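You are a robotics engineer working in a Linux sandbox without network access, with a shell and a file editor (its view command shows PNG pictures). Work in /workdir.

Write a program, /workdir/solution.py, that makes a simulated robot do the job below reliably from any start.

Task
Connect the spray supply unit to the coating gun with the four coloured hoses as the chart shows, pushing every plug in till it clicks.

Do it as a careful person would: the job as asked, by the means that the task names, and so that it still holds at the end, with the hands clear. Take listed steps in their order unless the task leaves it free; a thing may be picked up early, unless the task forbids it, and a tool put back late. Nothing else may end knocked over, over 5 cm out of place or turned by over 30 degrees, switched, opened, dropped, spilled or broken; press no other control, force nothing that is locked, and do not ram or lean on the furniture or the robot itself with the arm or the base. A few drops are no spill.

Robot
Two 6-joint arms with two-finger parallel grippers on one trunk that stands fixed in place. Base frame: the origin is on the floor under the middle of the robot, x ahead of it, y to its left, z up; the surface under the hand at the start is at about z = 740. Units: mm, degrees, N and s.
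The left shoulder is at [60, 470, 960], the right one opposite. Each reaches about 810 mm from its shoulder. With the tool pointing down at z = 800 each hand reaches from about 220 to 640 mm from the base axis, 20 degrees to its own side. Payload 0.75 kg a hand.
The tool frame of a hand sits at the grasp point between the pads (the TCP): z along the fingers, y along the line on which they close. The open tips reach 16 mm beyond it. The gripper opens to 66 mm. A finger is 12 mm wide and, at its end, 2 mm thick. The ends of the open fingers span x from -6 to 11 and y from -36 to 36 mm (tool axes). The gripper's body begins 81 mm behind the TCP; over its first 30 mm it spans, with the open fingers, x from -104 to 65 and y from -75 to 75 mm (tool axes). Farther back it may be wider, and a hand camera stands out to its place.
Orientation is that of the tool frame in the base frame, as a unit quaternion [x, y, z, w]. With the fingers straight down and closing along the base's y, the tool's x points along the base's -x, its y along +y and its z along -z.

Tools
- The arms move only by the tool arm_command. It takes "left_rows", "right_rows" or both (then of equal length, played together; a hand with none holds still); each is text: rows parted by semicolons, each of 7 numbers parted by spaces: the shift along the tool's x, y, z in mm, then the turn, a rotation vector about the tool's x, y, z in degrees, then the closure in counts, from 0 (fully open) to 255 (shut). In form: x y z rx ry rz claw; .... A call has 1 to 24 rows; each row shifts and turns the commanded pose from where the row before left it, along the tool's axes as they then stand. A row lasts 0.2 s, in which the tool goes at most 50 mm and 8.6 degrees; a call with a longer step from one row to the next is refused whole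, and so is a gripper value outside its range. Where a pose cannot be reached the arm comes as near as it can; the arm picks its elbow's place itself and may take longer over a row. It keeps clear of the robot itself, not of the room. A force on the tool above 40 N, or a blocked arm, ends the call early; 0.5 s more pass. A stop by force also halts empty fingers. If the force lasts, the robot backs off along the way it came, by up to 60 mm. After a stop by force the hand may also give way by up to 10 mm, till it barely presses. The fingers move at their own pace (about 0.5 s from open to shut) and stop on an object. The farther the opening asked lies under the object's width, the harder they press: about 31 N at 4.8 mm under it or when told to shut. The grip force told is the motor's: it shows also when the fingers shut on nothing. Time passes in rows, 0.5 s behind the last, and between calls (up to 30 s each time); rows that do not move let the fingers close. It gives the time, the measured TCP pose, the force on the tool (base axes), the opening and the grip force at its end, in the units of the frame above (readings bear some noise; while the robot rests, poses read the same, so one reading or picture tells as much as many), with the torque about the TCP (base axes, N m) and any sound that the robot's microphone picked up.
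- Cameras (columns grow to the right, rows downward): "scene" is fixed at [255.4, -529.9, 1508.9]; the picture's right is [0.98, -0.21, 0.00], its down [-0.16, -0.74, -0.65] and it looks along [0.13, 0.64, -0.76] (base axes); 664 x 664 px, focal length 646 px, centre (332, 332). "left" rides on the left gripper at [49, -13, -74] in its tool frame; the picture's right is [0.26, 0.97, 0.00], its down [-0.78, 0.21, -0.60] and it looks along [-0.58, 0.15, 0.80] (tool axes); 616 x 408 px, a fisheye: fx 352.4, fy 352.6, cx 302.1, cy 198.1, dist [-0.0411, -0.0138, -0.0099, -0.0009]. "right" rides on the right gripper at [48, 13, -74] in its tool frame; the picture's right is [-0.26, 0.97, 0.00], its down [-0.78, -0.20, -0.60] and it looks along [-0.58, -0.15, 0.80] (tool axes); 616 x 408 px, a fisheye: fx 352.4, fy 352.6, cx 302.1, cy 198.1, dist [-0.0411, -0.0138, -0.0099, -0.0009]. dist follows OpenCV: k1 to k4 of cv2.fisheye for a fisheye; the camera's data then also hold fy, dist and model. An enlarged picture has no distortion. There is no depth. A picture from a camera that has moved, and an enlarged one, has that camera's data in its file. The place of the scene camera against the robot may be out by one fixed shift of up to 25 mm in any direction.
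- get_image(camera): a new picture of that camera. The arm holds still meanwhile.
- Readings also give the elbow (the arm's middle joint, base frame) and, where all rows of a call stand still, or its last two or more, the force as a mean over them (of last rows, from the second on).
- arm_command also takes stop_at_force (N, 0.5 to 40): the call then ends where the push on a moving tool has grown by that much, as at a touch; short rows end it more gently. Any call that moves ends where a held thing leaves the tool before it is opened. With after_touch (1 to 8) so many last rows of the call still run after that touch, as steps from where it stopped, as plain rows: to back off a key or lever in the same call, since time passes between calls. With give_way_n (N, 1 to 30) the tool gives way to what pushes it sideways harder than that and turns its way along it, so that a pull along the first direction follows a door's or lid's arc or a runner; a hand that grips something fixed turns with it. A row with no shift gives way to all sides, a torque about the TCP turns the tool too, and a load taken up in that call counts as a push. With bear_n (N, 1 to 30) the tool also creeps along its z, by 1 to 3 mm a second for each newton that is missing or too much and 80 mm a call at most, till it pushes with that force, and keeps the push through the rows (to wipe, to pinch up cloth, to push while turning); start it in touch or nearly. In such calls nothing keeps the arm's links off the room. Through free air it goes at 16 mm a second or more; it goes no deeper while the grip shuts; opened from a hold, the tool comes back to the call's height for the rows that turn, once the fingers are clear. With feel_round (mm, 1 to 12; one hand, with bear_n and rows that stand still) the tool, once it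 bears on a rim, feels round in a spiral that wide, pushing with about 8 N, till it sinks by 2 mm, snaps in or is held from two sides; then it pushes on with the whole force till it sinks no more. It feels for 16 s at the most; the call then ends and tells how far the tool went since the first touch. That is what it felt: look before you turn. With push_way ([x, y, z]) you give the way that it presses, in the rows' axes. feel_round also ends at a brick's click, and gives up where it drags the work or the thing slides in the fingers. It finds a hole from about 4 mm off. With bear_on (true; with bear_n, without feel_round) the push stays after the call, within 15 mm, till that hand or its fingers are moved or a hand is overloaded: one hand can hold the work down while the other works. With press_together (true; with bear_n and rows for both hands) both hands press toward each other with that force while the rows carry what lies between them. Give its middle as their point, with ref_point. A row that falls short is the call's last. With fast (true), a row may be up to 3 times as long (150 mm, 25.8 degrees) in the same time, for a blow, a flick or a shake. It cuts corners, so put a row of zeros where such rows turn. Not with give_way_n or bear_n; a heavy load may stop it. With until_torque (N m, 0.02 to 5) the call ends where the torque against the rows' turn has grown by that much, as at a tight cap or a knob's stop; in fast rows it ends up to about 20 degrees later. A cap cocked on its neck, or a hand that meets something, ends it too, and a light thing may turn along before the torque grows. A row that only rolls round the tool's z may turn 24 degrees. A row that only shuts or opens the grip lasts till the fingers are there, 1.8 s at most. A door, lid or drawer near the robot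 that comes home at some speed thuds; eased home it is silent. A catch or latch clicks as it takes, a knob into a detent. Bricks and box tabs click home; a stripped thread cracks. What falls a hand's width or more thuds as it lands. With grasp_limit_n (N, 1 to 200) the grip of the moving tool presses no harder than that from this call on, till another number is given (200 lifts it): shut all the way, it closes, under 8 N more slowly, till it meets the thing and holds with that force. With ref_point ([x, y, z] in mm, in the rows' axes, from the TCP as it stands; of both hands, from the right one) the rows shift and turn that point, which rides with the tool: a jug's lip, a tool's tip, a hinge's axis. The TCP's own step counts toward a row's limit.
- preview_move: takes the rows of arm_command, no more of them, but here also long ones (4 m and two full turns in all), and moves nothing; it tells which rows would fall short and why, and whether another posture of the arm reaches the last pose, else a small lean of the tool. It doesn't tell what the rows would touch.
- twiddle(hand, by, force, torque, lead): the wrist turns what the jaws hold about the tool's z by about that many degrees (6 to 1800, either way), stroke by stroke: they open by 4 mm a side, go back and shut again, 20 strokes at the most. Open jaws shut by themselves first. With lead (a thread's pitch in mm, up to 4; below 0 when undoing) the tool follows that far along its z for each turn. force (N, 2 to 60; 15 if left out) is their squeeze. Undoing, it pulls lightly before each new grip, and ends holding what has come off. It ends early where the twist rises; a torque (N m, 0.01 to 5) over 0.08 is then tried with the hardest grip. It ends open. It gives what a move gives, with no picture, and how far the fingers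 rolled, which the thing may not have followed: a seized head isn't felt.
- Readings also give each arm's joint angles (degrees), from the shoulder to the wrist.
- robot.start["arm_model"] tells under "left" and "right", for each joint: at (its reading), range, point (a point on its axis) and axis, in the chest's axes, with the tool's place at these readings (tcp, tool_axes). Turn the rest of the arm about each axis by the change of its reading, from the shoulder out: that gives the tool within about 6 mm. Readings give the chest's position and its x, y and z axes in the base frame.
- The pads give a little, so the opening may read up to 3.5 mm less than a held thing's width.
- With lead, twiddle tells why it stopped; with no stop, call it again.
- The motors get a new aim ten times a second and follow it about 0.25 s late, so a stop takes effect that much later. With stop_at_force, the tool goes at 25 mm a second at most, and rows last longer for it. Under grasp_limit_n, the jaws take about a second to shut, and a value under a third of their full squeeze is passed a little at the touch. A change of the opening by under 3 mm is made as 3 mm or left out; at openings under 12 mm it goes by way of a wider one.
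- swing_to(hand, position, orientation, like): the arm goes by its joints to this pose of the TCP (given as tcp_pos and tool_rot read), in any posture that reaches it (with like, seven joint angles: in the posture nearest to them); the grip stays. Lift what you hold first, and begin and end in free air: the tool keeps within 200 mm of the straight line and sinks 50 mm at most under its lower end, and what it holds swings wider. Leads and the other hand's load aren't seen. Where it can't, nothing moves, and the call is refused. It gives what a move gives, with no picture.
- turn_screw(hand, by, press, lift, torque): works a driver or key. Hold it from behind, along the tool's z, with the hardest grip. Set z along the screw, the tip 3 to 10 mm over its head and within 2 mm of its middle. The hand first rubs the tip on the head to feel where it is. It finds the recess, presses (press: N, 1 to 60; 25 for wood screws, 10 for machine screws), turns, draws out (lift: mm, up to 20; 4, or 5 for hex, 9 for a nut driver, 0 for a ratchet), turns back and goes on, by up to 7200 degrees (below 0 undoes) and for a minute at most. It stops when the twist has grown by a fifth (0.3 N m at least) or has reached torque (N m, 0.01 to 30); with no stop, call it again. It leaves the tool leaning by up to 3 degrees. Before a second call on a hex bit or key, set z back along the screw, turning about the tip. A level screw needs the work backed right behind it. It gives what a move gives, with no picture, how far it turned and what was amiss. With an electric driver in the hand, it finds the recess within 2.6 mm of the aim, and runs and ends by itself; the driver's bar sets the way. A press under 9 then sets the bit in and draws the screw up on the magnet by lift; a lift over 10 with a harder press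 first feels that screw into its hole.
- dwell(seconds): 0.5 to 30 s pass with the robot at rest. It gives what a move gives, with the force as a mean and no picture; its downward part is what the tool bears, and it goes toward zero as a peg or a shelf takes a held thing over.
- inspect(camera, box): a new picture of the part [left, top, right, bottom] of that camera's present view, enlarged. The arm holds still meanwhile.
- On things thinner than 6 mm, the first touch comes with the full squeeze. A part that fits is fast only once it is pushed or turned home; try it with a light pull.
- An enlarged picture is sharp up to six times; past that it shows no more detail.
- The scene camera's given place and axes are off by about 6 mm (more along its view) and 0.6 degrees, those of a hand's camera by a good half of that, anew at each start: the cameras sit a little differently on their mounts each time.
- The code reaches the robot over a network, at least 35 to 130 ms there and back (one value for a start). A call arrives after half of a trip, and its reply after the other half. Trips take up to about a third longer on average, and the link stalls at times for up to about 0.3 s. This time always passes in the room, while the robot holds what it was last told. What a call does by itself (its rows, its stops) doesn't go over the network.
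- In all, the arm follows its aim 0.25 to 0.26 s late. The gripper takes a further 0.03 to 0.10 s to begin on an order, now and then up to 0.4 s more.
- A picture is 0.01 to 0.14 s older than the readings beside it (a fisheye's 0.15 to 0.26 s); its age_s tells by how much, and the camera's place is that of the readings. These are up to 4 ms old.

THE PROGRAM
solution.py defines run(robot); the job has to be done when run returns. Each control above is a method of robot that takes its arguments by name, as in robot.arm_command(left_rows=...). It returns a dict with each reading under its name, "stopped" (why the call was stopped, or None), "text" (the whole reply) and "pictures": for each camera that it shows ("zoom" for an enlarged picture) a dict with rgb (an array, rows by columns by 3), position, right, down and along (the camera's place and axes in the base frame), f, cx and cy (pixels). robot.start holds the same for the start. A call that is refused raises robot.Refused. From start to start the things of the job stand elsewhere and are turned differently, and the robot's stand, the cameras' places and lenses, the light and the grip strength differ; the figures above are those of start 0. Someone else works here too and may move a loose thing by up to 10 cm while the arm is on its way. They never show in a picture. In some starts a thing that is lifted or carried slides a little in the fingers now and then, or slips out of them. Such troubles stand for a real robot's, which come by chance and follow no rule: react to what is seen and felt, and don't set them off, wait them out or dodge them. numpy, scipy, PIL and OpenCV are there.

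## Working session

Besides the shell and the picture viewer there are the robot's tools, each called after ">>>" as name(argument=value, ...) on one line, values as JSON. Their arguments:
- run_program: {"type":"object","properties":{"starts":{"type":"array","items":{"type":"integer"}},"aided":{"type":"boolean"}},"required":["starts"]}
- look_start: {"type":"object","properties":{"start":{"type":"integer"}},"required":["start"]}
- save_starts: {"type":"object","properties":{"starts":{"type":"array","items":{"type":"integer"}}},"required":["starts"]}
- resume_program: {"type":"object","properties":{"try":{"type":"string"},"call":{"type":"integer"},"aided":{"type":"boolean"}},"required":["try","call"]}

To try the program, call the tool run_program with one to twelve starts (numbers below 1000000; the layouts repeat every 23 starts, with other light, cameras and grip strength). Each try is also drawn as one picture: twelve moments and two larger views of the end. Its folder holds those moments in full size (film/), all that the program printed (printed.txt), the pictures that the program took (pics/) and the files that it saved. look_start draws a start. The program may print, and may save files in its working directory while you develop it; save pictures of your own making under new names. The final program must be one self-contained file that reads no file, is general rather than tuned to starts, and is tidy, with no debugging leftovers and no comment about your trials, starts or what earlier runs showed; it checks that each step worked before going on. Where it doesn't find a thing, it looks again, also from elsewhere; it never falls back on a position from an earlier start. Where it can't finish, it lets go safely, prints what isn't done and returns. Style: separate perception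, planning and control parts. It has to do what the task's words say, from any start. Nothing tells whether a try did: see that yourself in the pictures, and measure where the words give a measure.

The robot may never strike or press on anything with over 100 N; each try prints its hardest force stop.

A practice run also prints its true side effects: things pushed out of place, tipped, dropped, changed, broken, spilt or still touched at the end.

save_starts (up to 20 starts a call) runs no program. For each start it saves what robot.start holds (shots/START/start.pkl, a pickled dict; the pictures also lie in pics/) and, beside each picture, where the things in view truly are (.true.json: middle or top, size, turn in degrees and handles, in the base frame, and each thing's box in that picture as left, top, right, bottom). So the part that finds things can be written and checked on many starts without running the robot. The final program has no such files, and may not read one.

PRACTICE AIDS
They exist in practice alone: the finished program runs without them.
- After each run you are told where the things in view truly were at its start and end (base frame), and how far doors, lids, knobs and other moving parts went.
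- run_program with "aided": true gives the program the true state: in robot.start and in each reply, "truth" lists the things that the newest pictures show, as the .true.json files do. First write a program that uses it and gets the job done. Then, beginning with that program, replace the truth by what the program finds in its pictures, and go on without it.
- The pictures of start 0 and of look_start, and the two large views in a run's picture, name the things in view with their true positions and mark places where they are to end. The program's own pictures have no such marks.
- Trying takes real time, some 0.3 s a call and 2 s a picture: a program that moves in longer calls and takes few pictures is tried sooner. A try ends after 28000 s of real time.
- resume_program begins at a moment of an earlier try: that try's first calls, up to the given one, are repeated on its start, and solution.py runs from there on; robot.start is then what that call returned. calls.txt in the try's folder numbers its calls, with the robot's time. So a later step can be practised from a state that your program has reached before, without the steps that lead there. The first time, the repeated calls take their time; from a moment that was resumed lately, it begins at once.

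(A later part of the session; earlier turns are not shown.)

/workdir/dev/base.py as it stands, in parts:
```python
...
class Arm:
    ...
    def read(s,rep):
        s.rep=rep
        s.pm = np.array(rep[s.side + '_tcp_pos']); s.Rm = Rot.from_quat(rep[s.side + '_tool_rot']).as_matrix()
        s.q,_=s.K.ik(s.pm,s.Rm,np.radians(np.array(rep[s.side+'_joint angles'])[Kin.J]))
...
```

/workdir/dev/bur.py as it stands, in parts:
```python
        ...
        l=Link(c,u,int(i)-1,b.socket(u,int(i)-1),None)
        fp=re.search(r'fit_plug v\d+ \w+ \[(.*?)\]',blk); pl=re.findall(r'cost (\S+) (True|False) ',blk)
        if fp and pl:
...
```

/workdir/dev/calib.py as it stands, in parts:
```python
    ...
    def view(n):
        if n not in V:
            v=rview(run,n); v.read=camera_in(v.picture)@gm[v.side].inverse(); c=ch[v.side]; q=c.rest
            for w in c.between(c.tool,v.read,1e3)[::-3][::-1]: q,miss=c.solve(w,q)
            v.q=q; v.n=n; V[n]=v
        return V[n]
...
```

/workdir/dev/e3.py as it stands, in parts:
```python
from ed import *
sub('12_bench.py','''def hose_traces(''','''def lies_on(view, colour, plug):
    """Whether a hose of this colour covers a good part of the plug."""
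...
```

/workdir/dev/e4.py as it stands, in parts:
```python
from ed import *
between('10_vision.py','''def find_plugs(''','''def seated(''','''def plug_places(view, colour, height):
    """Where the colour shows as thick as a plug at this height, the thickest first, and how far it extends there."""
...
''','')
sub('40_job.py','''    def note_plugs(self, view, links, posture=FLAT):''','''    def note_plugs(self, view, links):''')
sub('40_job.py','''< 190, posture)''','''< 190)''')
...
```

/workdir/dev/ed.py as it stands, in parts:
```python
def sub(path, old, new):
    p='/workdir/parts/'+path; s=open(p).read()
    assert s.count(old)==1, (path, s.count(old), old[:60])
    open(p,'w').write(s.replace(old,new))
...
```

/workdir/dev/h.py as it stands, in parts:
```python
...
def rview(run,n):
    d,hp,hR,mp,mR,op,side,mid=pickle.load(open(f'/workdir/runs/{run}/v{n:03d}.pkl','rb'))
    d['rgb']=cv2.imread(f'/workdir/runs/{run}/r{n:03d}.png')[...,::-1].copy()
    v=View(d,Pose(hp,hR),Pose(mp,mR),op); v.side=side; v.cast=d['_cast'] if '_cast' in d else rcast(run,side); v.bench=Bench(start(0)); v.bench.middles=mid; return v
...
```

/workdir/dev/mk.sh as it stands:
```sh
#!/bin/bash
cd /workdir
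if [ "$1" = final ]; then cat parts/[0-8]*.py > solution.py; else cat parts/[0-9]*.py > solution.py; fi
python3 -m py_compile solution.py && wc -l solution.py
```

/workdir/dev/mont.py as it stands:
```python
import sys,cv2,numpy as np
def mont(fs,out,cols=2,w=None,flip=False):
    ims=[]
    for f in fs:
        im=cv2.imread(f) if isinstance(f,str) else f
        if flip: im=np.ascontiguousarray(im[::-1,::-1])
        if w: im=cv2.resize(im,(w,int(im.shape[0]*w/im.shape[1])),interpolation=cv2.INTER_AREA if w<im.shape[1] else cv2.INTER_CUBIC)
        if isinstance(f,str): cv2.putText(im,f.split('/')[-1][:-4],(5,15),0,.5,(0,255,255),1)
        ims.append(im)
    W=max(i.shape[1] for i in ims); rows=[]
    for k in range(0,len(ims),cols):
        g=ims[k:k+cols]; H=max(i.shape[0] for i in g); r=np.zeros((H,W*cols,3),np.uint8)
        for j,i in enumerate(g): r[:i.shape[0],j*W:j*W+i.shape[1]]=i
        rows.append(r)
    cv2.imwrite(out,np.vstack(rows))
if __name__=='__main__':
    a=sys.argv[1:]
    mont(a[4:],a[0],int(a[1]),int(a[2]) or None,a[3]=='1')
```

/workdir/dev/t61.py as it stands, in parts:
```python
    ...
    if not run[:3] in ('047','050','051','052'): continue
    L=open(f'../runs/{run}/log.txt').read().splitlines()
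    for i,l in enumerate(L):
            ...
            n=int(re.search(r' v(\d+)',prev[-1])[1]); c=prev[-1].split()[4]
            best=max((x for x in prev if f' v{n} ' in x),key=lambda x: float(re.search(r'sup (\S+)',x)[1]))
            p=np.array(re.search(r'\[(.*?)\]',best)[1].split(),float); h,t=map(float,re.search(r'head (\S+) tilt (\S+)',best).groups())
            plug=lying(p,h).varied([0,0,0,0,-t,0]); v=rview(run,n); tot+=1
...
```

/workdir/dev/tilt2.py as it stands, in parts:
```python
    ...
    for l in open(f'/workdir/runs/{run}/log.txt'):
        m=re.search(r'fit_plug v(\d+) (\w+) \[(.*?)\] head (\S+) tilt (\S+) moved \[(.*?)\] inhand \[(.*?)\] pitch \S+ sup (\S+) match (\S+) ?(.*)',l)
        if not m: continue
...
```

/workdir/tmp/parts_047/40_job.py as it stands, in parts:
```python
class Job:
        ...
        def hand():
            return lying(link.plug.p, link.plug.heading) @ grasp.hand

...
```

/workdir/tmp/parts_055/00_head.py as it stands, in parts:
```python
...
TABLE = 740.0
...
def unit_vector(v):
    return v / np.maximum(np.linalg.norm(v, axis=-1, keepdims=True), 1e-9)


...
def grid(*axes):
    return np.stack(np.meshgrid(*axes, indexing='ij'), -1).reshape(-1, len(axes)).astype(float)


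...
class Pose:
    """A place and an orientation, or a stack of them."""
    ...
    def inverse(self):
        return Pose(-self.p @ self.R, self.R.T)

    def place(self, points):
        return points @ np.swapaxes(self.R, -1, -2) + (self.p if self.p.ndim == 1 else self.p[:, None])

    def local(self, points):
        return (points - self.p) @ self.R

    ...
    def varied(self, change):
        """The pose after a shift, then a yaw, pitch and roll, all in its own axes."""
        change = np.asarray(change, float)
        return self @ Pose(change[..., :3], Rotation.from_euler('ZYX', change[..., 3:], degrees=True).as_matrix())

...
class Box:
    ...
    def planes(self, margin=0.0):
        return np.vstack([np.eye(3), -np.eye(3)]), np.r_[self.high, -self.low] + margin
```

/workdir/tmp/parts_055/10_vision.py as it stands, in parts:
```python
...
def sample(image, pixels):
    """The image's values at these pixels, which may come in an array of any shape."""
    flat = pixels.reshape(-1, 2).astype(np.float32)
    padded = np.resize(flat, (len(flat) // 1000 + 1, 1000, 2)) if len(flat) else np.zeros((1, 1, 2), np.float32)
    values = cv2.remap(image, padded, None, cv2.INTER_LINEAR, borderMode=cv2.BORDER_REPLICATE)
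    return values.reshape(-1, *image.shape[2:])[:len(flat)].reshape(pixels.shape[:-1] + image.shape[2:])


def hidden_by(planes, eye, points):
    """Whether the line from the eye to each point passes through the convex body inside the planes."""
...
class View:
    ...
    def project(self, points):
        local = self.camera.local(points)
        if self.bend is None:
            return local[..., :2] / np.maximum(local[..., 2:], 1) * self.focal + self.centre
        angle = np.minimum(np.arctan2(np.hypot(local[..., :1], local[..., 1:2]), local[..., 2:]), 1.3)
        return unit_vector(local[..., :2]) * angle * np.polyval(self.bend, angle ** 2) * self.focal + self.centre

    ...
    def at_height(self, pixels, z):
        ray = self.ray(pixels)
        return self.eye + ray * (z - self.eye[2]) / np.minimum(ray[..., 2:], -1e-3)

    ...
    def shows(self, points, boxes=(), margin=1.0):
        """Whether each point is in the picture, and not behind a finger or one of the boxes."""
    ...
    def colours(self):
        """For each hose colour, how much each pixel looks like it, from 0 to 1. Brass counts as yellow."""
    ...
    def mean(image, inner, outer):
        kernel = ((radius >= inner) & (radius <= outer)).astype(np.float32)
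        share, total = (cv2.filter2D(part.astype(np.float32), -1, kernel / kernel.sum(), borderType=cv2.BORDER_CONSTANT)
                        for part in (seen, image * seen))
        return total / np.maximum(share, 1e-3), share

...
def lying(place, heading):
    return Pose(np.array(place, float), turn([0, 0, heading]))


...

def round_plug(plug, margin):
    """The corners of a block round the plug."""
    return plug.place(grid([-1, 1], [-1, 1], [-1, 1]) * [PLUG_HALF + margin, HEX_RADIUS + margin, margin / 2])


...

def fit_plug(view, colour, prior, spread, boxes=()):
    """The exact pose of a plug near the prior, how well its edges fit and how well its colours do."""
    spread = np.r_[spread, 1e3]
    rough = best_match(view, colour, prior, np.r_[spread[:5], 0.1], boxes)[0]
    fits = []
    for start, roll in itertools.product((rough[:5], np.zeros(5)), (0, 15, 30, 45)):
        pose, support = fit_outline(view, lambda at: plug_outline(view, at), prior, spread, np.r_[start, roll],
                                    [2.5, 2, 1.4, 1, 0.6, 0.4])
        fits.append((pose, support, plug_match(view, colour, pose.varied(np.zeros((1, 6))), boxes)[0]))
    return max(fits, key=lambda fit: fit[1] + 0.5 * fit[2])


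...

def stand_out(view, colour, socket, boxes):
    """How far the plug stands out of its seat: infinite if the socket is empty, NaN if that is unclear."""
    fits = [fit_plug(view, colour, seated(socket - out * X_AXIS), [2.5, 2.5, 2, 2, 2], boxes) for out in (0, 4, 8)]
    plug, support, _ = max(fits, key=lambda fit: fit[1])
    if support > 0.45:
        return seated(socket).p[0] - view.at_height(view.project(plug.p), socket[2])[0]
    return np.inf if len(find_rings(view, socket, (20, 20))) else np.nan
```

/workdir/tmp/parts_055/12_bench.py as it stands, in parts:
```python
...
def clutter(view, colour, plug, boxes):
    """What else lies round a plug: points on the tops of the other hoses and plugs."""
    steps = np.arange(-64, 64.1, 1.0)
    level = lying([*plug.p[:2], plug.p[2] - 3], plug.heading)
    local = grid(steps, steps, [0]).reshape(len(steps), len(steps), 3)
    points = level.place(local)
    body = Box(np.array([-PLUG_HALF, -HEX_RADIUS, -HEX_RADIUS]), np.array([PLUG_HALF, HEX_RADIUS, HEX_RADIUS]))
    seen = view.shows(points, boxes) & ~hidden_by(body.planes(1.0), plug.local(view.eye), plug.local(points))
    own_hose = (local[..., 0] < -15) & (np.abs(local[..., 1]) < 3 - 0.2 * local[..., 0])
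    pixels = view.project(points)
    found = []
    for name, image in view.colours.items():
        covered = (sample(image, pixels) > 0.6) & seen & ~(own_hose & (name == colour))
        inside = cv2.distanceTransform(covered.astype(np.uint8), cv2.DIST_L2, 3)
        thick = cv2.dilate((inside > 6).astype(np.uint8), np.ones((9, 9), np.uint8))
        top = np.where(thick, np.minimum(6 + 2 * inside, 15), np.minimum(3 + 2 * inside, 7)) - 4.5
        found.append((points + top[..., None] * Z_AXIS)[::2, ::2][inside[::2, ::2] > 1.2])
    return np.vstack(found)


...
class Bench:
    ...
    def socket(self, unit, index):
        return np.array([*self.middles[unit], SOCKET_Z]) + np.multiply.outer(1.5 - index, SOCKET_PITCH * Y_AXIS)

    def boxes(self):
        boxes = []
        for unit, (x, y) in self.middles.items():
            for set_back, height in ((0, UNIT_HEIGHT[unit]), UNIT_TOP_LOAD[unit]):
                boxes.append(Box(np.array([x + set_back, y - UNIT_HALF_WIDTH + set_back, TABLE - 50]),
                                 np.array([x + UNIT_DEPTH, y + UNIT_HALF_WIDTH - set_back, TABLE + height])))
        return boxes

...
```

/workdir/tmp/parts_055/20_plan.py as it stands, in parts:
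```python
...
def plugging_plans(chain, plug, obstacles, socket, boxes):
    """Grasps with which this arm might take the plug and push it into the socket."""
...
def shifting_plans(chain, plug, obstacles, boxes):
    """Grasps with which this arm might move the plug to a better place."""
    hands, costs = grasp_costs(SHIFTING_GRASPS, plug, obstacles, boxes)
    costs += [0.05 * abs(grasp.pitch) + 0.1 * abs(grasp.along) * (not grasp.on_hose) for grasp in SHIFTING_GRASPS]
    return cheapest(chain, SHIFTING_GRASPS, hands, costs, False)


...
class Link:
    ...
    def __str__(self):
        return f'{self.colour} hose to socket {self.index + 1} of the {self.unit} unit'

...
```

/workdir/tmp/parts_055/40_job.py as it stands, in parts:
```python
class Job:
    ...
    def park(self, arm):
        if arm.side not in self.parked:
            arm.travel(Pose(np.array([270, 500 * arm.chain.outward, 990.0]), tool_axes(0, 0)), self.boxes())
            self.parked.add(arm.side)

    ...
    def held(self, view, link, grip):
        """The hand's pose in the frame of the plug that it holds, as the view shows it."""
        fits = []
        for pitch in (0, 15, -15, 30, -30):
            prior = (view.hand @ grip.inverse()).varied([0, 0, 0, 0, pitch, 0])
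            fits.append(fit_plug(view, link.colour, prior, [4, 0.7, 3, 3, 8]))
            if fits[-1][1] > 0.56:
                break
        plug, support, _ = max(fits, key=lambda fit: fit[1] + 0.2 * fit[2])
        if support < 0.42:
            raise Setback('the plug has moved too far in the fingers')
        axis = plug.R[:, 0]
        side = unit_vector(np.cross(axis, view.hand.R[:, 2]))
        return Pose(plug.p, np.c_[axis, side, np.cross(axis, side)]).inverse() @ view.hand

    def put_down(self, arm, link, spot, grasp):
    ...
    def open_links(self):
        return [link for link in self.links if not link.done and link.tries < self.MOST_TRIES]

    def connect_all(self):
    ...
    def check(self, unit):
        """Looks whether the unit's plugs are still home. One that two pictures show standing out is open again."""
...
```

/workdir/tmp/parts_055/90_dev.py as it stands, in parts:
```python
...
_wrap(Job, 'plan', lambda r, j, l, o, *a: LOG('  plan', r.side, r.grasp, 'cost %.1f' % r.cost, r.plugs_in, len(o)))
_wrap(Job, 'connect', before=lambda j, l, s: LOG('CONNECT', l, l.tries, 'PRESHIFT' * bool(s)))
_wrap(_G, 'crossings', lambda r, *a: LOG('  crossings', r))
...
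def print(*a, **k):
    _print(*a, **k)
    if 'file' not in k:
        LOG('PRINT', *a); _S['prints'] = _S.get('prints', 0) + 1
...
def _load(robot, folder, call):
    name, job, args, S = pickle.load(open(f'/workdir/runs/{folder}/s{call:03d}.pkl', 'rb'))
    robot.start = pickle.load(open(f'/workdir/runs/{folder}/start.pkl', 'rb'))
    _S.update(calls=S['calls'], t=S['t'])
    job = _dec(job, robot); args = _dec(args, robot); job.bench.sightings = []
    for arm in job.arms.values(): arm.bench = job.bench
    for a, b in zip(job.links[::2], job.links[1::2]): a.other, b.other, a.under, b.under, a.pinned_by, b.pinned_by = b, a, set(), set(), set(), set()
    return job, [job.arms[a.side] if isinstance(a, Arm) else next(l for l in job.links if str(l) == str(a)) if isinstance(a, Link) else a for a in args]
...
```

View /workdir/tmp/m.png

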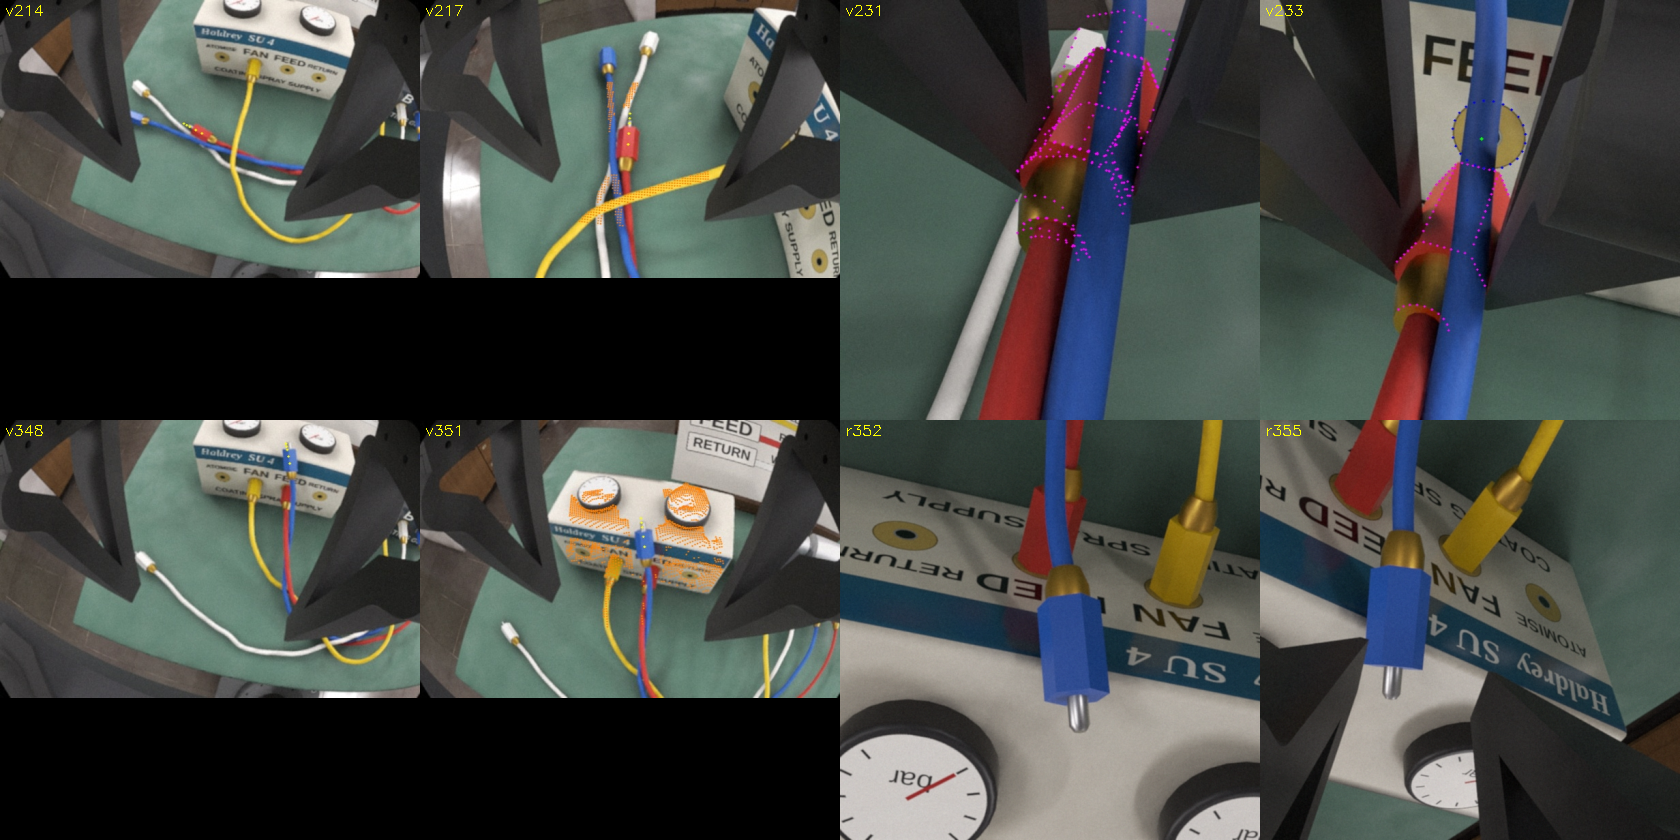

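```bash
cd /workdir/dev; cat > t62.py <<'E'
from h import *
import os
def cover(view, colour, plug, half, n):
    side = unit_vector(np.cross(plug.R[:, 0], plug.p - view.eye))
    lines = grid(np.linspace(-half, half, n), np.arange(-5, 12)).reshape(n, -1, 2) @ np.array([side, plug.R[:, 0]])
    return (sample(view.colours[colour], view.project(plug.p + lines)) > 0.6).mean(1).max()
def fit_of(prev):
    n=int(re.search(r' v(\d+)',prev[-1])[1]); c=prev[-1].split()[4]
    best=max((x for x in prev if f' v{n} ' in x),key=lambda x: float(re.search(r'sup (\S+)',x)[1])+.2*float(re.search(r'match (\S+)',x)[1]))
    p=np.array(re.search(r'\[(.*?)\]',best)[1].split(),float); h,t=map(float,re.search(r'head (\S+) tilt (\S+)',best).groups())
    return n,c,lying(p,h).varied([0,0,0,0,-t,0])
tot=0
for run in sorted(os.listdir('../runs')):
    lay=int(run.split('start')[1])%23
    if not (run[:3] in ('047','050','051','052','055') or lay==19 and run>'040'): continue
    for blk in open(f'../runs/{run}/log.txt').read().split('CONNECT')[1:]:
        if ' grip 0 ' not in blk: continue
        a,b=blk.split(' grip 0 ',1)
        fb=[x for x in b.split('stand_out')[0].splitlines() if 'fit_plug' in x]
        fa=[x for x in a.rsplit('  plan ',1)[0].splitlines() if 'fit_plug' in x]
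        if not fb or not fa: continue
        n0=re.search(r' v\d+ ',fb[0])[0]
        n,c,plug=fit_of([x for x in fb if n0 in x]); m,c,lay_p=fit_of(fa)
        if plug.p[2]<775: continue
        v=rview(run,n); w=rview(run,m); tot+=1
        held={o:round(cover(v,o,plug,7.3,9),2) for o in v.colours if o!=c}
        near={o:round(cover(w,o,lay_p,14,15),2) for o in v.colours if o!=c}
        held={o:float(x) for o,x in held.items() if x>.2}; near={o:float(x) for o,x in near.items() if x>.5}
        if held or near or lay==19 and 'red' in blk[:30] and 'supply' in blk[:50]: print(run,lay,n,blk[:45].replace('hose to socket','').replace('of the',''),'held',held,'near',near, 'PRINT' in blk)
print(tot)
E
time python t62.py
```

```text
040_start1031 19 261  red  3  supply unit 1 
3 held {'blue': 1.0} near {'blue': 1.0} True
040_start1031 19 326  red  3  supply unit 2 
4 held {} near {'blue': 1.0} False
040_start1031 19 353  blue  1  supply unit 1 
 held {'yellow': 0.94} near {} True
042_start1031 19 246  red  3  supply unit 1 
3 held {'blue': 1.0} near {'blue': 1.0} False
043_start1054 19 248  red  3  supply unit 1 
3 held {'blue': 1.0} near {'blue': 1.0} False
044_start1077 19 248  red  3  supply unit 1 
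3 held {} near {} False
045_start1054 19 282  red  3  supply unit 1 
4 held {} near {} False
046_start1054 19 327  blue  1  supply unit 2 
 held {} near {'white': 1.0} False
047_start1081 0 145  white  2  gun unit 1 
21 held {} near {'blue': 1.0} False
047_start1081 0 290  blue  1  supply unit 1 
 held {'yellow': 0.35} near {'white': 0.53} False
047_start1085 4 217  blue  3  gun unit 2 
324 held {'yellow': 0.35} near {} False
047_start1085 4 300  white  2  gun unit 1 
45 held {'yellow': 0.35} near {} False
047_start1086 5 277  white  2  gun unit 2 
40 held {'yellow': 0.35} near {} False
047_start1090 9 204  red  3  supply unit 1 
3 held {} near {'blue': 1.0} False
047_start1090 9 274  blue  3  gun unit 2 
431 held {'yellow': 0.24} near {} True
047_start1091 10 62  yellow  2  supply unit 1 held {} near {'white': 1.0} False
047_start1091 10 225  red  4  gun unit 1 
313. held {'yellow': 0.41} near {} False
047_start1100 19 236  red  3  supply unit 1 
3 held {'blue': 1.0} near {'blue': 1.0} False
050_start1092 11 128  white  2  gun unit 1 
18 held {'yellow': 0.35} near {} False
050_start1092 11 265  blue  1  supply unit 1 
 held {'yellow': 0.29} near {} False
050_start1093 12 228  blue  3  gun unit 1 
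343 held {'yellow': 0.41} near {} False
050_start1094 13 307  blue  1  supply unit 1 
 held {'yellow': 0.24} near {} False
050_start1095 14 197  red  4  gun unit 1 
309. held {} near {'blue': 1.0} False
050_start1095 14 345  white  2  gun unit 2 
51 held {'blue': 1.0} near {} False
050_start1098 17 253  blue  1  supply unit 1 
 held {'yellow': 0.24} near {} False
050_start1101 20 187  red  3  supply unit 1 
2 held {} near {'blue': 1.0} True
050_start1102 21 271  blue  1  supply unit 1 
 held {'yellow': 0.29} near {} False
050_start1123 19 241  red  3  supply unit 1 
3 held {'blue': 1.0} near {'blue': 1.0} False
051_start1096 15 297  blue  1  supply unit 1 
 held {'yellow': 0.41, 'white': 0.29} near {} False
051_start1108 4 246  blue  1  supply unit 1 
 held {} near {'white': 0.94} False
051_start1108 4 303  white  2  gun unit 1 
45 held {'yellow': 0.29} near {} False
051_start1113 9 80  yellow  1  gun unit 1 
1 held {'red': 0.24} near {} False
051_start1113 9 196  red  3  supply unit 1 
3 held {} near {'blue': 1.0} False
051_start1113 9 250  blue  3  gun unit 1 
395 held {'yellow': 0.24} near {} True
051_start1118 14 170  red  4  gun unit 1 
262. held {} near {'blue': 1.0} False
052_start1114 10 54  yellow  2  supply unit 1 held {} near {'white': 1.0} False
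052_start1114 10 216  red  4  gun unit 1 
309. held {'yellow': 0.29} near {} False
052_start1115 11 134  white  2  gun unit 1 
19 held {'yellow': 0.53} near {} False
052_start1115 11 277  blue  1  supply unit 1 
 held {'yellow': 0.41, 'white': 0.29} near {} False
052_start1116 12 213  blue  3  gun unit 1 
321 held {'yellow': 0.35} near {} False
052_start1121 17 221  blue  1  supply unit 1 
 held {'yellow': 0.29, 'white': 0.24} near {} False
052_start1121 17 506  yellow  1  gun unit 2 
8 held {'blue': 1.0} near {'blue': 1.0} True
052_start1124 20 171  red  3  supply unit 1 
2 held {} near {'blue': 1.0} False
052_start1125 21 151  white  2  gun unit 1 
22 held {} near {'red': 0.53} False
052_start1125 21 243  red  3  supply unit 1 
3 held {'yellow': 0.35, 'white': 0.29} near {} False
052_start1146 19 230  red  3  supply unit 1 
3 held {'blue': 1.0} near {'blue': 1.0} False
055_start1127 0 239  red  3  supply unit 1 
3 held {'yellow': 0.24} near {} False
055_start1127 0 299  blue  1  supply unit 1 
 held {'yellow': 0.35} near {'white': 0.59} False
055_start1131 4 116  yellow  1  gun unit 2 
1 held {} near {'red': 0.76} False
055_start1131 4 259  blue  3  gun unit 2 
404 held {'yellow': 0.47} near {} False
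055_start1131 4 342  white  2  gun unit 1 
53 held {'yellow': 0.41} near {} False
055_start1132 5 275  white  2  gun unit 2 
42 held {'yellow': 0.35} near {} False
055_start1136 9 205  red  3  supply unit 1 
3 held {} near {'blue': 1.0} False
055_start1141 14 177  red  4  gun unit 1 
277. held {} near {'blue': 1.0} False
055_start1144 17 272  blue  1  supply unit 1 
 held {'yellow': 0.24} near {} False
055_start1169 19 231  red  3  supply unit 1 
3 held {'blue': 1.0} near {'blue': 1.0} False
055_start1169 19 510  blue  1  supply unit 10  held {'yellow': 1.0} near {'white': 0.65} True
534
real	1m26.837s
user	1m17.601s
sys	0m8.570s
```

```bash
cd /workdir/runs; for r in 055_start1169 052_start1146 050_start1123; do awk '/CONNECT red hose to socket 3 of the supply/{p=1} p&&/grip 0/{exit} p' $r/log.txt | grep "fit_plug\|plan" | cut -c1-150; done; python ../dev/mont.py ../tmp/m.png 4 420 0 055_start1169/v218.jpg 055_start1169/v221.jpg $(for r in 052_start1146 050_start1123 047_start1100; do awk '/CONNECT red hose to socket 3 of the supply/{p=1} p&&/grip 0/{exit} p' $r/log.txt | grep -o "fit_plug v[0-9]*" | uniq | sed "s/fit_plug /$r\//; s/$/.jpg/"; done)
```

```text
347.6 #215   plan left Grasp(skew=0, pitch=22, roll=0, along=-3, opening=28) cost 0.0 True 0
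352.1 #218   fit_plug v218 red [354.9 271.6 752.7] head 71.4 tilt 1.9 moved [-1.  -1.8  4.2] inhand [-64.2  20.6  79.9] pitch -12.3 sup 0.82 match 0.9
352.1 #219   plan left Grasp(skew=0, pitch=22, roll=0, along=-3, opening=28) cost 0.1 True 324
357.4 #221   fit_plug v221 red [354.1 270.9 751.5] head 71.7 tilt 1.5 moved [-0.8 -0.8 -1.2] inhand [ 0.9  3.2 48.1] pitch 19.9 sup 0.82 match 0.85 
361.1 #216   plan left Grasp(skew=0, pitch=22, roll=0, along=-3, opening=28) cost 0.0 True 0
365.5 #219   fit_plug v219 red [357.2 277.6 752.9] head 71.0 tilt 1.8 moved [-0.6 -1.8  4.4] inhand [-61.6  19.5  72.7] pitch -12.2 sup 0.88 match 0.9
365.5 #220   plan left Grasp(skew=0, pitch=22, roll=0, along=-3, opening=28) cost 0.1 True 305
370.8 #222   fit_plug v222 red [356.1 276.7 751.5] head 71.2 tilt 1.2 moved [-1.1 -0.9 -1.4] inhand [ 1.4  2.7 45.6] pitch 20.2 sup 0.88 match 0.50 
395.0 #229   plan left Grasp(skew=0, pitch=22, roll=0, along=-3, opening=28) cost 0.0 True 0
399.9 #232   fit_plug v232 red [357.2 280.6 752.3] head 69.8 tilt -0.0 moved [-0.4 -1.8  3.8] inhand [-63.3  19.6  81.9] pitch -9.9 sup 0.90 match 0.9
399.9 #233   plan left Grasp(skew=0, pitch=22, roll=0, along=-3, opening=28) cost 0.0 True 306
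405.8 #235   fit_plug v235 red [355.7 279.5 751. ] head 70.0 tilt -0.2 moved [-1.5 -1.2 -1.3] inhand [ 1.1  0.4 47.6] pitch 21.8 sup 0.90 match 0.70 
```

View /workdir/tmp/m.png

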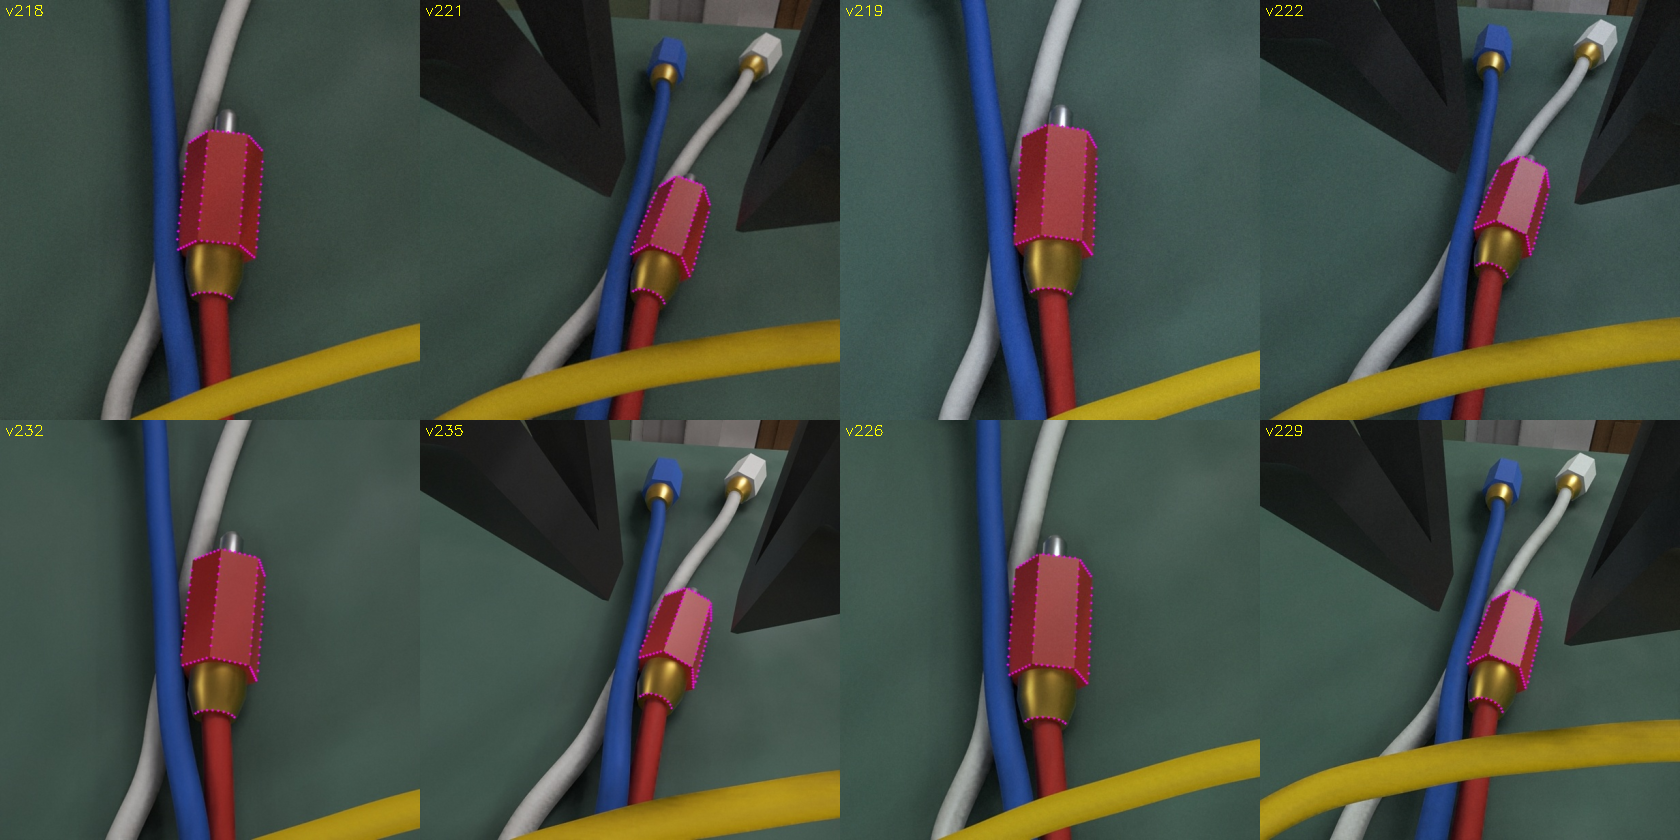

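```bash
cd /workdir/dev; cat > t63.py <<'E'
exec(open('t62.py').read().split('tot=0')[0])
def prof(view, colour, plug):
    side = unit_vector(np.cross(plug.R[:, 0], plug.p - view.eye))
    ys=np.arange(-16,16.1,1)
    lines = grid(ys, np.arange(-5, 12)).reshape(len(ys), -1, 2) @ np.array([side, plug.R[:, 0]])
    return ys,(sample(view.colours[colour], view.project(plug.p + lines)) > 0.6).mean(1)
for run in sorted(os.listdir('../runs')):
    lay=int(run.split('start')[1])%23
    if not (run[:3] in ('047','050','051','052','055') and lay in (0,4,9,10,14,19,20,21)): continue
    for blk in open(f'../runs/{run}/log.txt').read().split('CONNECT')[1:]:
        if ' grip 0 ' not in blk: continue
        a,b=blk.split(' grip 0 ',1)
        fa=[x for x in a.rsplit('  plan ',1)[0].splitlines() if 'fit_plug' in x]
        if not fa: continue
        m,c,p=fit_of(fa); w=rview(run,m)
        for o in w.colours:
            ys,pr=prof(w,o,p)
            if o!=c and pr[2:-2].max()>.5:
                hit=ys[pr>.5]
                print(run,lay,m,c,blk.split()[7],'|',o,hit.min(),hit.max(), a.rsplit('  plan ',1)[1].split('\n')[0][:85].replace('Grasp',''),'->',b[:4])
E
python t63.py
```

```text
047_start1081 0 132 white gun | blue -16.0 -12.0 right (skew=10, pitch=22, roll=10, along=-7, opening=28) cost 16.4 True 205 -> 15.8
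047_start1081 0 281 blue supply | white -16.0 -14.0 left (skew=-20, pitch=38, roll=0, along=-7, opening=28) cost 9.1 True 7 -> 14.2
047_start1090 9 193 red supply | blue -15.0 -10.0 left (skew=-10, pitch=15, roll=-10, along=-7, opening=28) cost 4.9 True 109 -> 14.0
047_start1091 10 53 yellow supply | white -14.0 -10.0 left (skew=20, pitch=22, roll=0, along=-3, opening=28) cost 5.8 True 117 -> 16.0
047_start1100 19 226 red supply | blue 10.0 14.0 left (skew=0, pitch=22, roll=0, along=-3, opening=28) cost 0.1 True 329 -> 17.8
047_start1100 19 271 blue supply | white -16.0 -14.0 left (skew=180, pitch=-15, roll=30, along=-31, opening=15) cost 9.2 False 18 -> 0.0

047_start1100 19 293 blue supply | white -16.0 -13.0 left (skew=180, pitch=-15, roll=38, along=-31, opening=15) cost 9.8 False 17 -> 0.0

050_start1095 14 185 red gun | blue 8.0 13.0 right (skew=10, pitch=15, roll=0, along=-3, opening=28) cost 2.4 True 79 -> 15.8
050_start1101 20 176 red supply | blue -16.0 -14.0 left (skew=0, pitch=15, roll=-10, along=-7, opening=22) cost 6.4 True 172 -> 15.4
050_start1102 21 134 white gun | red -16.0 -14.0 right (skew=0, pitch=-15, roll=0, along=7, opening=22) cost 5.9 False 168 -> 15.9
050_start1123 19 232 red supply | blue 11.0 15.0 left (skew=0, pitch=22, roll=0, along=-3, opening=28) cost 0.0 True 306 -> 17.4
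051_start1104 0 127 white gun | blue -16.0 -11.0 right (skew=0, pitch=0, roll=20, along=-31, opening=15) cost 14.6 False 220 -> 4.8

051_start1104 0 291 blue supply | white -16.0 -14.0 left (skew=0, pitch=0, roll=-38, along=-31, opening=15) cost 7.0 False 2 -> 4.4

051_start1108 4 235 blue supply | white -16.0 -12.0 left (skew=-20, pitch=22, roll=-10, along=-3, opening=28) cost 6.2 True 146 -> 13.9
051_start1113 9 185 red supply | blue -14.0 -10.0 left (skew=0, pitch=15, roll=-10, along=-7, opening=28) cost 3.3 True 104 -> 15.0
051_start1118 14 159 red gun | blue 9.0 13.0 right (skew=0, pitch=15, roll=10, along=-3, opening=28) cost 2.3 True 63 -> 15.5
052_start1114 10 45 yellow supply | white -14.0 -10.0 left (skew=0, pitch=22, roll=-10, along=-3, opening=22) cost 7.6 True 125 -> 15.5
052_start1124 20 162 red supply | blue -16.0 -13.0 left (skew=-10, pitch=22, roll=-10, along=-3, opening=22) cost 7.1 True 200 -> 13.9
052_start1125 21 139 white gun | red -16.0 -14.0 right (skew=0, pitch=15, roll=10, along=-7, opening=22) cost 6.5 True 124 -> 14.1
052_start1146 19 219 red supply | blue 11.0 16.0 left (skew=0, pitch=22, roll=0, along=-3, opening=28) cost 0.1 True 305 -> 17.1
055_start1127 0 124 white gun | blue -16.0 -11.0 right (skew=0, pitch=0, roll=20, along=-31, opening=15) cost 11.6 False 212 -> 4.8

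055_start1127 0 290 blue supply | white -16.0 -14.0 left (skew=-20, pitch=38, roll=0, along=-7, opening=28) cost 11.5 True 1 -> 15.9
055_start1131 4 104 yellow gun | red 10.0 15.0 left (skew=20, pitch=38, roll=0, along=-3, opening=28) cost 5.1 True 127 -> 14.0
055_start1136 9 194 red supply | blue -14.0 -10.0 left (skew=-10, pitch=15, roll=-10, along=-7, opening=28) cost 4.9 True 110 -> 13.9
055_start1141 14 166 red gun | blue 8.0 13.0 right (skew=0, pitch=15, roll=10, along=-3, opening=28) cost 2.2 True 68 -> 15.6
055_start1169 19 218 red supply | blue 10.0 15.0 left (skew=0, pitch=22, roll=0, along=-3, opening=28) cost 0.1 True 324 -> 14.1
055_start1169 19 384 blue supply | white -16.0 16.0 left (skew=-20, pitch=22, roll=0, along=2, opening=22) cost 21.6 True 1369 -> 0.0

055_start1169 19 443 blue supply | white -16.0 15.0 left (skew=0, pitch=22, roll=0, along=-3, opening=22) cost 22.9 True 1392 -> 0.0

055_start1169 19 498 blue supply | white -16.0 16.0 left (skew=-10, pitch=22, roll=10, along=2, opening=22) cost 23.2 True 1400 -> 0.0
```

```bash
cd /workdir/dev; python - <<'E'
from ed import *
sub('12_bench.py','''    seen = view.shows(points, boxes) & ~hidden_by(body.planes(1.0), plug.local(view.eye), plug.local(points))
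''','''    facing = rolled_to(plug, view.eye - plug.p)
    seen = (view.shows(view.at_height(view.project(points), TABLE), boxes)
            & ~hidden_by(body.planes(1.0), facing.local(view.eye), facing.local(points)))
''')
sub('12_bench.py','''    side = unit_vector(np.cross(plug.R[:, 0], plug.p - view.eye))
    lines = grid(np.linspace(-7.3, 7.3, 9), np.arange(-5, 12)).reshape(9, -1, 2) @ np.array([side, plug.R[:, 0]])
    return (sample(view.colours[colour], view.project(plug.p + lines)) > 0.6).mean(1).max() > 0.33
''','''    lines = rolled_to(plug, view.eye - plug.p).place(grid(np.arange(-5, 12), np.linspace(-7.3, 7.3, 9), [0]))
    return (sample(view.colours[colour], view.project(lines)) > 0.6).reshape(-1, 9).mean(0).max() > 0.33
''')
sub('10_vision.py','''def round_plug(plug, margin):''','''def rolled_to(plug, up):
    """The plug's frame, rolled about its axis so that its z points as nearly as may be that way."""
    axis = plug.R[:, 0]
    side = unit_vector(np.cross(up, axis))
    return Pose(plug.p, np.c_[axis, side, np.cross(axis, side)])


def round_plug(plug, margin):''')
sub('40_job.py','''        axis = plug.R[:, 0]
        side = unit_vector(np.cross(axis, view.hand.R[:, 2]))
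        return Pose(plug.p, np.c_[axis, side, np.cross(axis, side)]).inverse() @ view.hand
''','''        return rolled_to(plug, -view.hand.R[:, 2]).inverse() @ view.hand
''')
E
cat > t64.py <<'E'
exec(open('t62.py').read().split('tot=0')[0])
import sys
ims=[]
for run in sorted(os.listdir('../runs')):
    lay=int(run.split('start')[1])%23
    if not (run[:3] in sys.argv[1].split(',') or lay==19 and run[:3] in ('047','050','052')): continue
    for blk in open(f'../runs/{run}/log.txt').read().split('CONNECT')[1:]:
        if ' grip 0 ' not in blk: continue
        a,b=blk.split(' grip 0 ',1)
        fa=[x for x in a.rsplit('  plan ',1)[0].splitlines() if 'fit_plug' in x]
        if not fa: continue
        m,c,p=fit_of(fa); w=rview(run,m-1); old=a.rsplit('  plan ',1)[1].split('\n')[0]
        if p.p[2]>775 or 'PRESHIFT' in blk[:60]: continue
        unit=blk.split()[7]; sock=w.bench.socket(unit,int(blk.split()[4])-1)
        ob=clutter(w,c,p,w.bench.boxes()); ch=w.bench.chains[w.side]
        P=plugging_plans(ch,p,ob,sock,w.bench.boxes())[:1]+shifting_plans(ch,p,ob,w.bench.boxes())[:1]
        oc=float(re.search(r'cost (\S+)',old)[1])
        best=min(P,key=lambda q:q.cost+9*(not q.plugs_in))
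        if abs(best.cost-oc)>1.5: print(run,lay,m,c,unit,re.sub(r'[a-z]+=|Grasp','',old),'=>',[(re.sub(r'[a-z]+=|Grasp','',str(q.grasp)),round(float(q.cost),1)) for q in P],len(ob))
E
time python t64.py 055
```

```text
047_start1100 19 226 red supply left (0, 22, 0, -3, 28) cost 0.1 True 329 => [('(0, 22, 10, -7, 28)', 12.0), ('(-15, 15, 15, -7, 26)', 12.4)] 363
047_start1100 19 252 blue supply left (180, 0, 30, -31, 15) cost 8.4 False 60 => [('(0, np.float64(-16.100000000000005), -18, -7, 22)', 12.0), ('(0, 0, -20, -31, 15)', 6.0)] 60
047_start1100 19 293 blue supply left (180, -15, 38, -31, 15) cost 9.8 False 17 => [('(0, np.float64(-13.999999999999993), -18, -3, 22)', 49.9), ('(0, 15, -38, -31, 15)', 8.2)] 0
047_start1100 19 313 blue supply left (0, np.float64(-13.191293780653595), -18, -3, 22) cost 32.4 True 21 => [('(0, np.float64(-13.299999999999997), -18, -3, 22)', 32.5), ('(0, 0, -30, -31, 15)', 6.5)] 0
050_start1123 19 232 red supply left (0, 22, 0, -3, 28) cost 0.0 True 306 => [('(-10, 15, 18, -7, 28)', 11.3), ('(0, 15, 15, -7, 26)', 12.7)] 333
052_start1146 19 219 red supply left (0, 22, 0, -3, 28) cost 0.1 True 305 => [('(20, 22, 0, -7, 28)', 11.9), ('(180, -15, -15, -7, 26)', 12.8)] 331
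055_start1127 0 124 white gun right (0, 0, 20, -31, 15) cost 11.6 False 212 => [('(-20, 15, 18, -7, 28)', 26.6), ('(0, 0, 20, -31, 15)', 13.1)] 215
055_start1131 4 75 yellow gun left (0, 15, -10, -7, 28) cost 3.8 True 355 => [('(0, np.float64(10.5), 0, -3, 28)', 1.1), ('(0, 0, 0, 0, 26)', 0.0)] 311
055_start1136 9 194 red supply left (-10, 15, -10, -7, 28) cost 4.9 True 110 => [('(0, 15, -18, -7, 28)', 9.7), ('(0, 0, -25, 0, 26)', 6.7)] 128
055_start1169 19 218 red supply left (0, 22, 0, -3, 28) cost 0.1 True 324 => [('(0, 22, 10, -7, 28)', 11.5), ('(0, 15, 15, -7, 26)', 11.6)] 361
real	0m35.844s
user	0m34.902s
sys	0m1.031s
```

```bash
cd /workdir; cat > parts/95_exp.py <<'E'
def experiment(robot):
    job, args = _load(robot, '055_start1169', 214)
    L = {l.colour: l for l in job.links if l.unit == 'supply'}
    L['white'].under = {L['blue']}; L['red'].under = {L['blue']}; L['blue'].under = {L['red']}
    L['red'].pinned_by = {L['blue']}
    while True:
        job.connect_all()
        for unit in ('supply', 'gun'): job.check(unit)
        if not job.open_links(): break
    for arm in job.arms.values(): job.park(arm)
E
dev/mk.sh
```

```text
2107 solution.py
```

>>> resume_program(try="055_start1169", call=214)

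```text
start 1169: the program ran to its end; ended at 494 s after 107 calls; force stops 7, the hardest at 40 N; side effects: none; picture: runs/056_start1169/film.png
truly, at the start (base frame, mm): blue spray hose middle [382.0, 134.0, 748.0]; blue hose plug middle [336.0, 383.0, 748.0], turned 23.0 degrees; blue hose plug middle [371.0, -120.0, 748.0], turned 177.0 degrees; yellow spray hose middle [246.0, 128.0, 744.0]; yellow hose plug middle [236.0, 385.0, 747.0], turned 2.0 degrees; yellow hose plug middle [256.0, -128.0, 747.0], turned -178.0 degrees; red spray hose middle [417.0, -20.0, 745.0]; red hose plug middle [435.0, 229.0, 748.0], turned -19.0 degrees; red hose plug middle [452.0, -272.0, 748.0], turned -170.0 degrees; white spray hose middle [344.0, 105.0, 744.0]; white hose plug middle [398.0, 356.0, 747.0], turned -12.0 degrees; white hose plug middle [297.0, -147.0, 747.0], turned 169.0 degrees
truly, at the end (base frame, mm): blue spray hose middle [337.0, 102.0, 770.0]; blue hose plug middle [444.0, 263.0, 790.0], turned -87.0 degrees; blue hose plug middle [443.0, -72.0, 790.0], turned -93.0 degrees; yellow spray hose middle [335.0, 116.0, 775.0]; yellow hose plug middle [444.0, 218.0, 790.0], turned -91.0 degrees; yellow hose plug middle [443.0, 18.0, 790.0], turned -88.0 degrees; red spray hose middle [328.0, 23.0, 769.0]; red hose plug middle [444.0, 171.0, 790.0], turned -143.0 degrees; red hose plug middle [444.0, -119.0, 790.0], turned -88.0 degrees; white spray hose middle [334.0, 80.0, 772.0]; white hose plug middle [444.0, 126.0, 790.0], turned -91.0 degrees; white hose plug middle [444.0, -27.0, 790.0], turned -90.0 degrees; basket top plate middle [352.0, -500.0, 752.0], turned -90.0 degrees; brass basket nut middle [462.0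, -530.0, 746.0], turned 90.0 degrees; brass basket nut middle [462.0, -475.0, 746.0], turned 90.0 degrees; brass basket nut middle [462.0, -420.0, 746.0], turned 90.0 degrees
real 279 s from 05:20:47, sim 494 s, 321 calls {'preview_move': array([6. , 5.5]), 'arm_command': array([ 58. , 180.1]), 'get_image': array([14., 23.]), 'inspect': array([23. , 38.3]), 'swing_to': array([6. , 7.6])}
```

```bash
cd /workdir/runs/056_start1169; grep "CONNECT\|PRINT\|plan \|found\|grip 0\|SLIDE\|heard\|stand_out" log.txt | cut -c1-130 | sed 's/ hose to socket . of the//; s/np.float64//g'; python ../../dev/mont.py ../../tmp/m.png 4 460 0 $(grep -o "found v[0-9]*" log.txt | uniq | sed 's/found //; s/$/.jpg/' | head -7) $(grep -o "fit_plug v[0-9]*" log.txt | uniq | tail -5 | head -1 | sed 's/fit_plug //; s/$/.jpg/')
```

```text
347.6 #214 CONNECT white supply unit 1 
347.6 #215   plan left Grasp(skew=10, pitch=22, roll=0, along=-3, opening=28) cost 1.2 True 0
351.5 #217   found v217 white [407.3 391.5 748.5] head 61 match 0.94 
351.5 #219   plan left Grasp(skew=0, pitch=22, roll=0, along=-3, opening=28) cost 0.0 True 136
360.2 #224   l grip 0 15.0
371.6 #234     ['heard: snap'] stopped in row 3 (left hand): the force on the tool passed its limit at 40 N (the readings are from
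379.6 #240   found v240 blue [262.6 335.  748.5] head 101 match 0.94 
405.8 #256   found v256 red [270.2 234.4 748.5] head 94 match 0.89 
405.8 #256 CONNECT blue supply unit 1 
405.8 #257   plan left Grasp(skew=0, pitch=22, roll=0, along=-3, opening=28) cost 0.2 True 0
411.1 #259   found v259 blue [262.5 334.8 748.5] head 99 match 0.94 
411.1 #261   plan left Grasp(skew=0, pitch=15, roll=0, along=-3, opening=28) cost 0.1 True 0
419.4 #266   l grip 0 13.9
432.2 #276     ['heard: snap'] stopped in row 4 (left hand): the force on the tool passed its limit at 40 N (the readings are from
439.8 #282   found v282 red [238.  259.8 748.5] head 108 match 0.95 
439.8 #282 CONNECT red supply unit 2 
439.8 #283   plan left Grasp(skew=0, pitch=22, roll=10, along=-3, opening=28) cost 2.6 True 0
446.7 #285   found v285 red [237.9 259.3 748.5] head 107 match 0.95 
446.7 #287   plan left Grasp(skew=0, pitch=15, roll=10, along=-7, opening=28) cost 2.5 True 563
458.0 #294   l grip 0 15.1
471.5 #304     ['heard: snap'] stopped in row 3 (left hand): the force on the tool passed its limit at 40 N (the readings are from
478.1 #311   stand_out blue 1.6
478.1 #312   stand_out yellow 1.5
478.1 #313   stand_out red 1.8
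478.1 #314   stand_out white 1.7
485.1 #317   stand_out blue -0.1
485.1 #318   stand_out yellow -0.6
485.1 #319   stand_out red -0.3
485.1 #320   stand_out white -0.5
```

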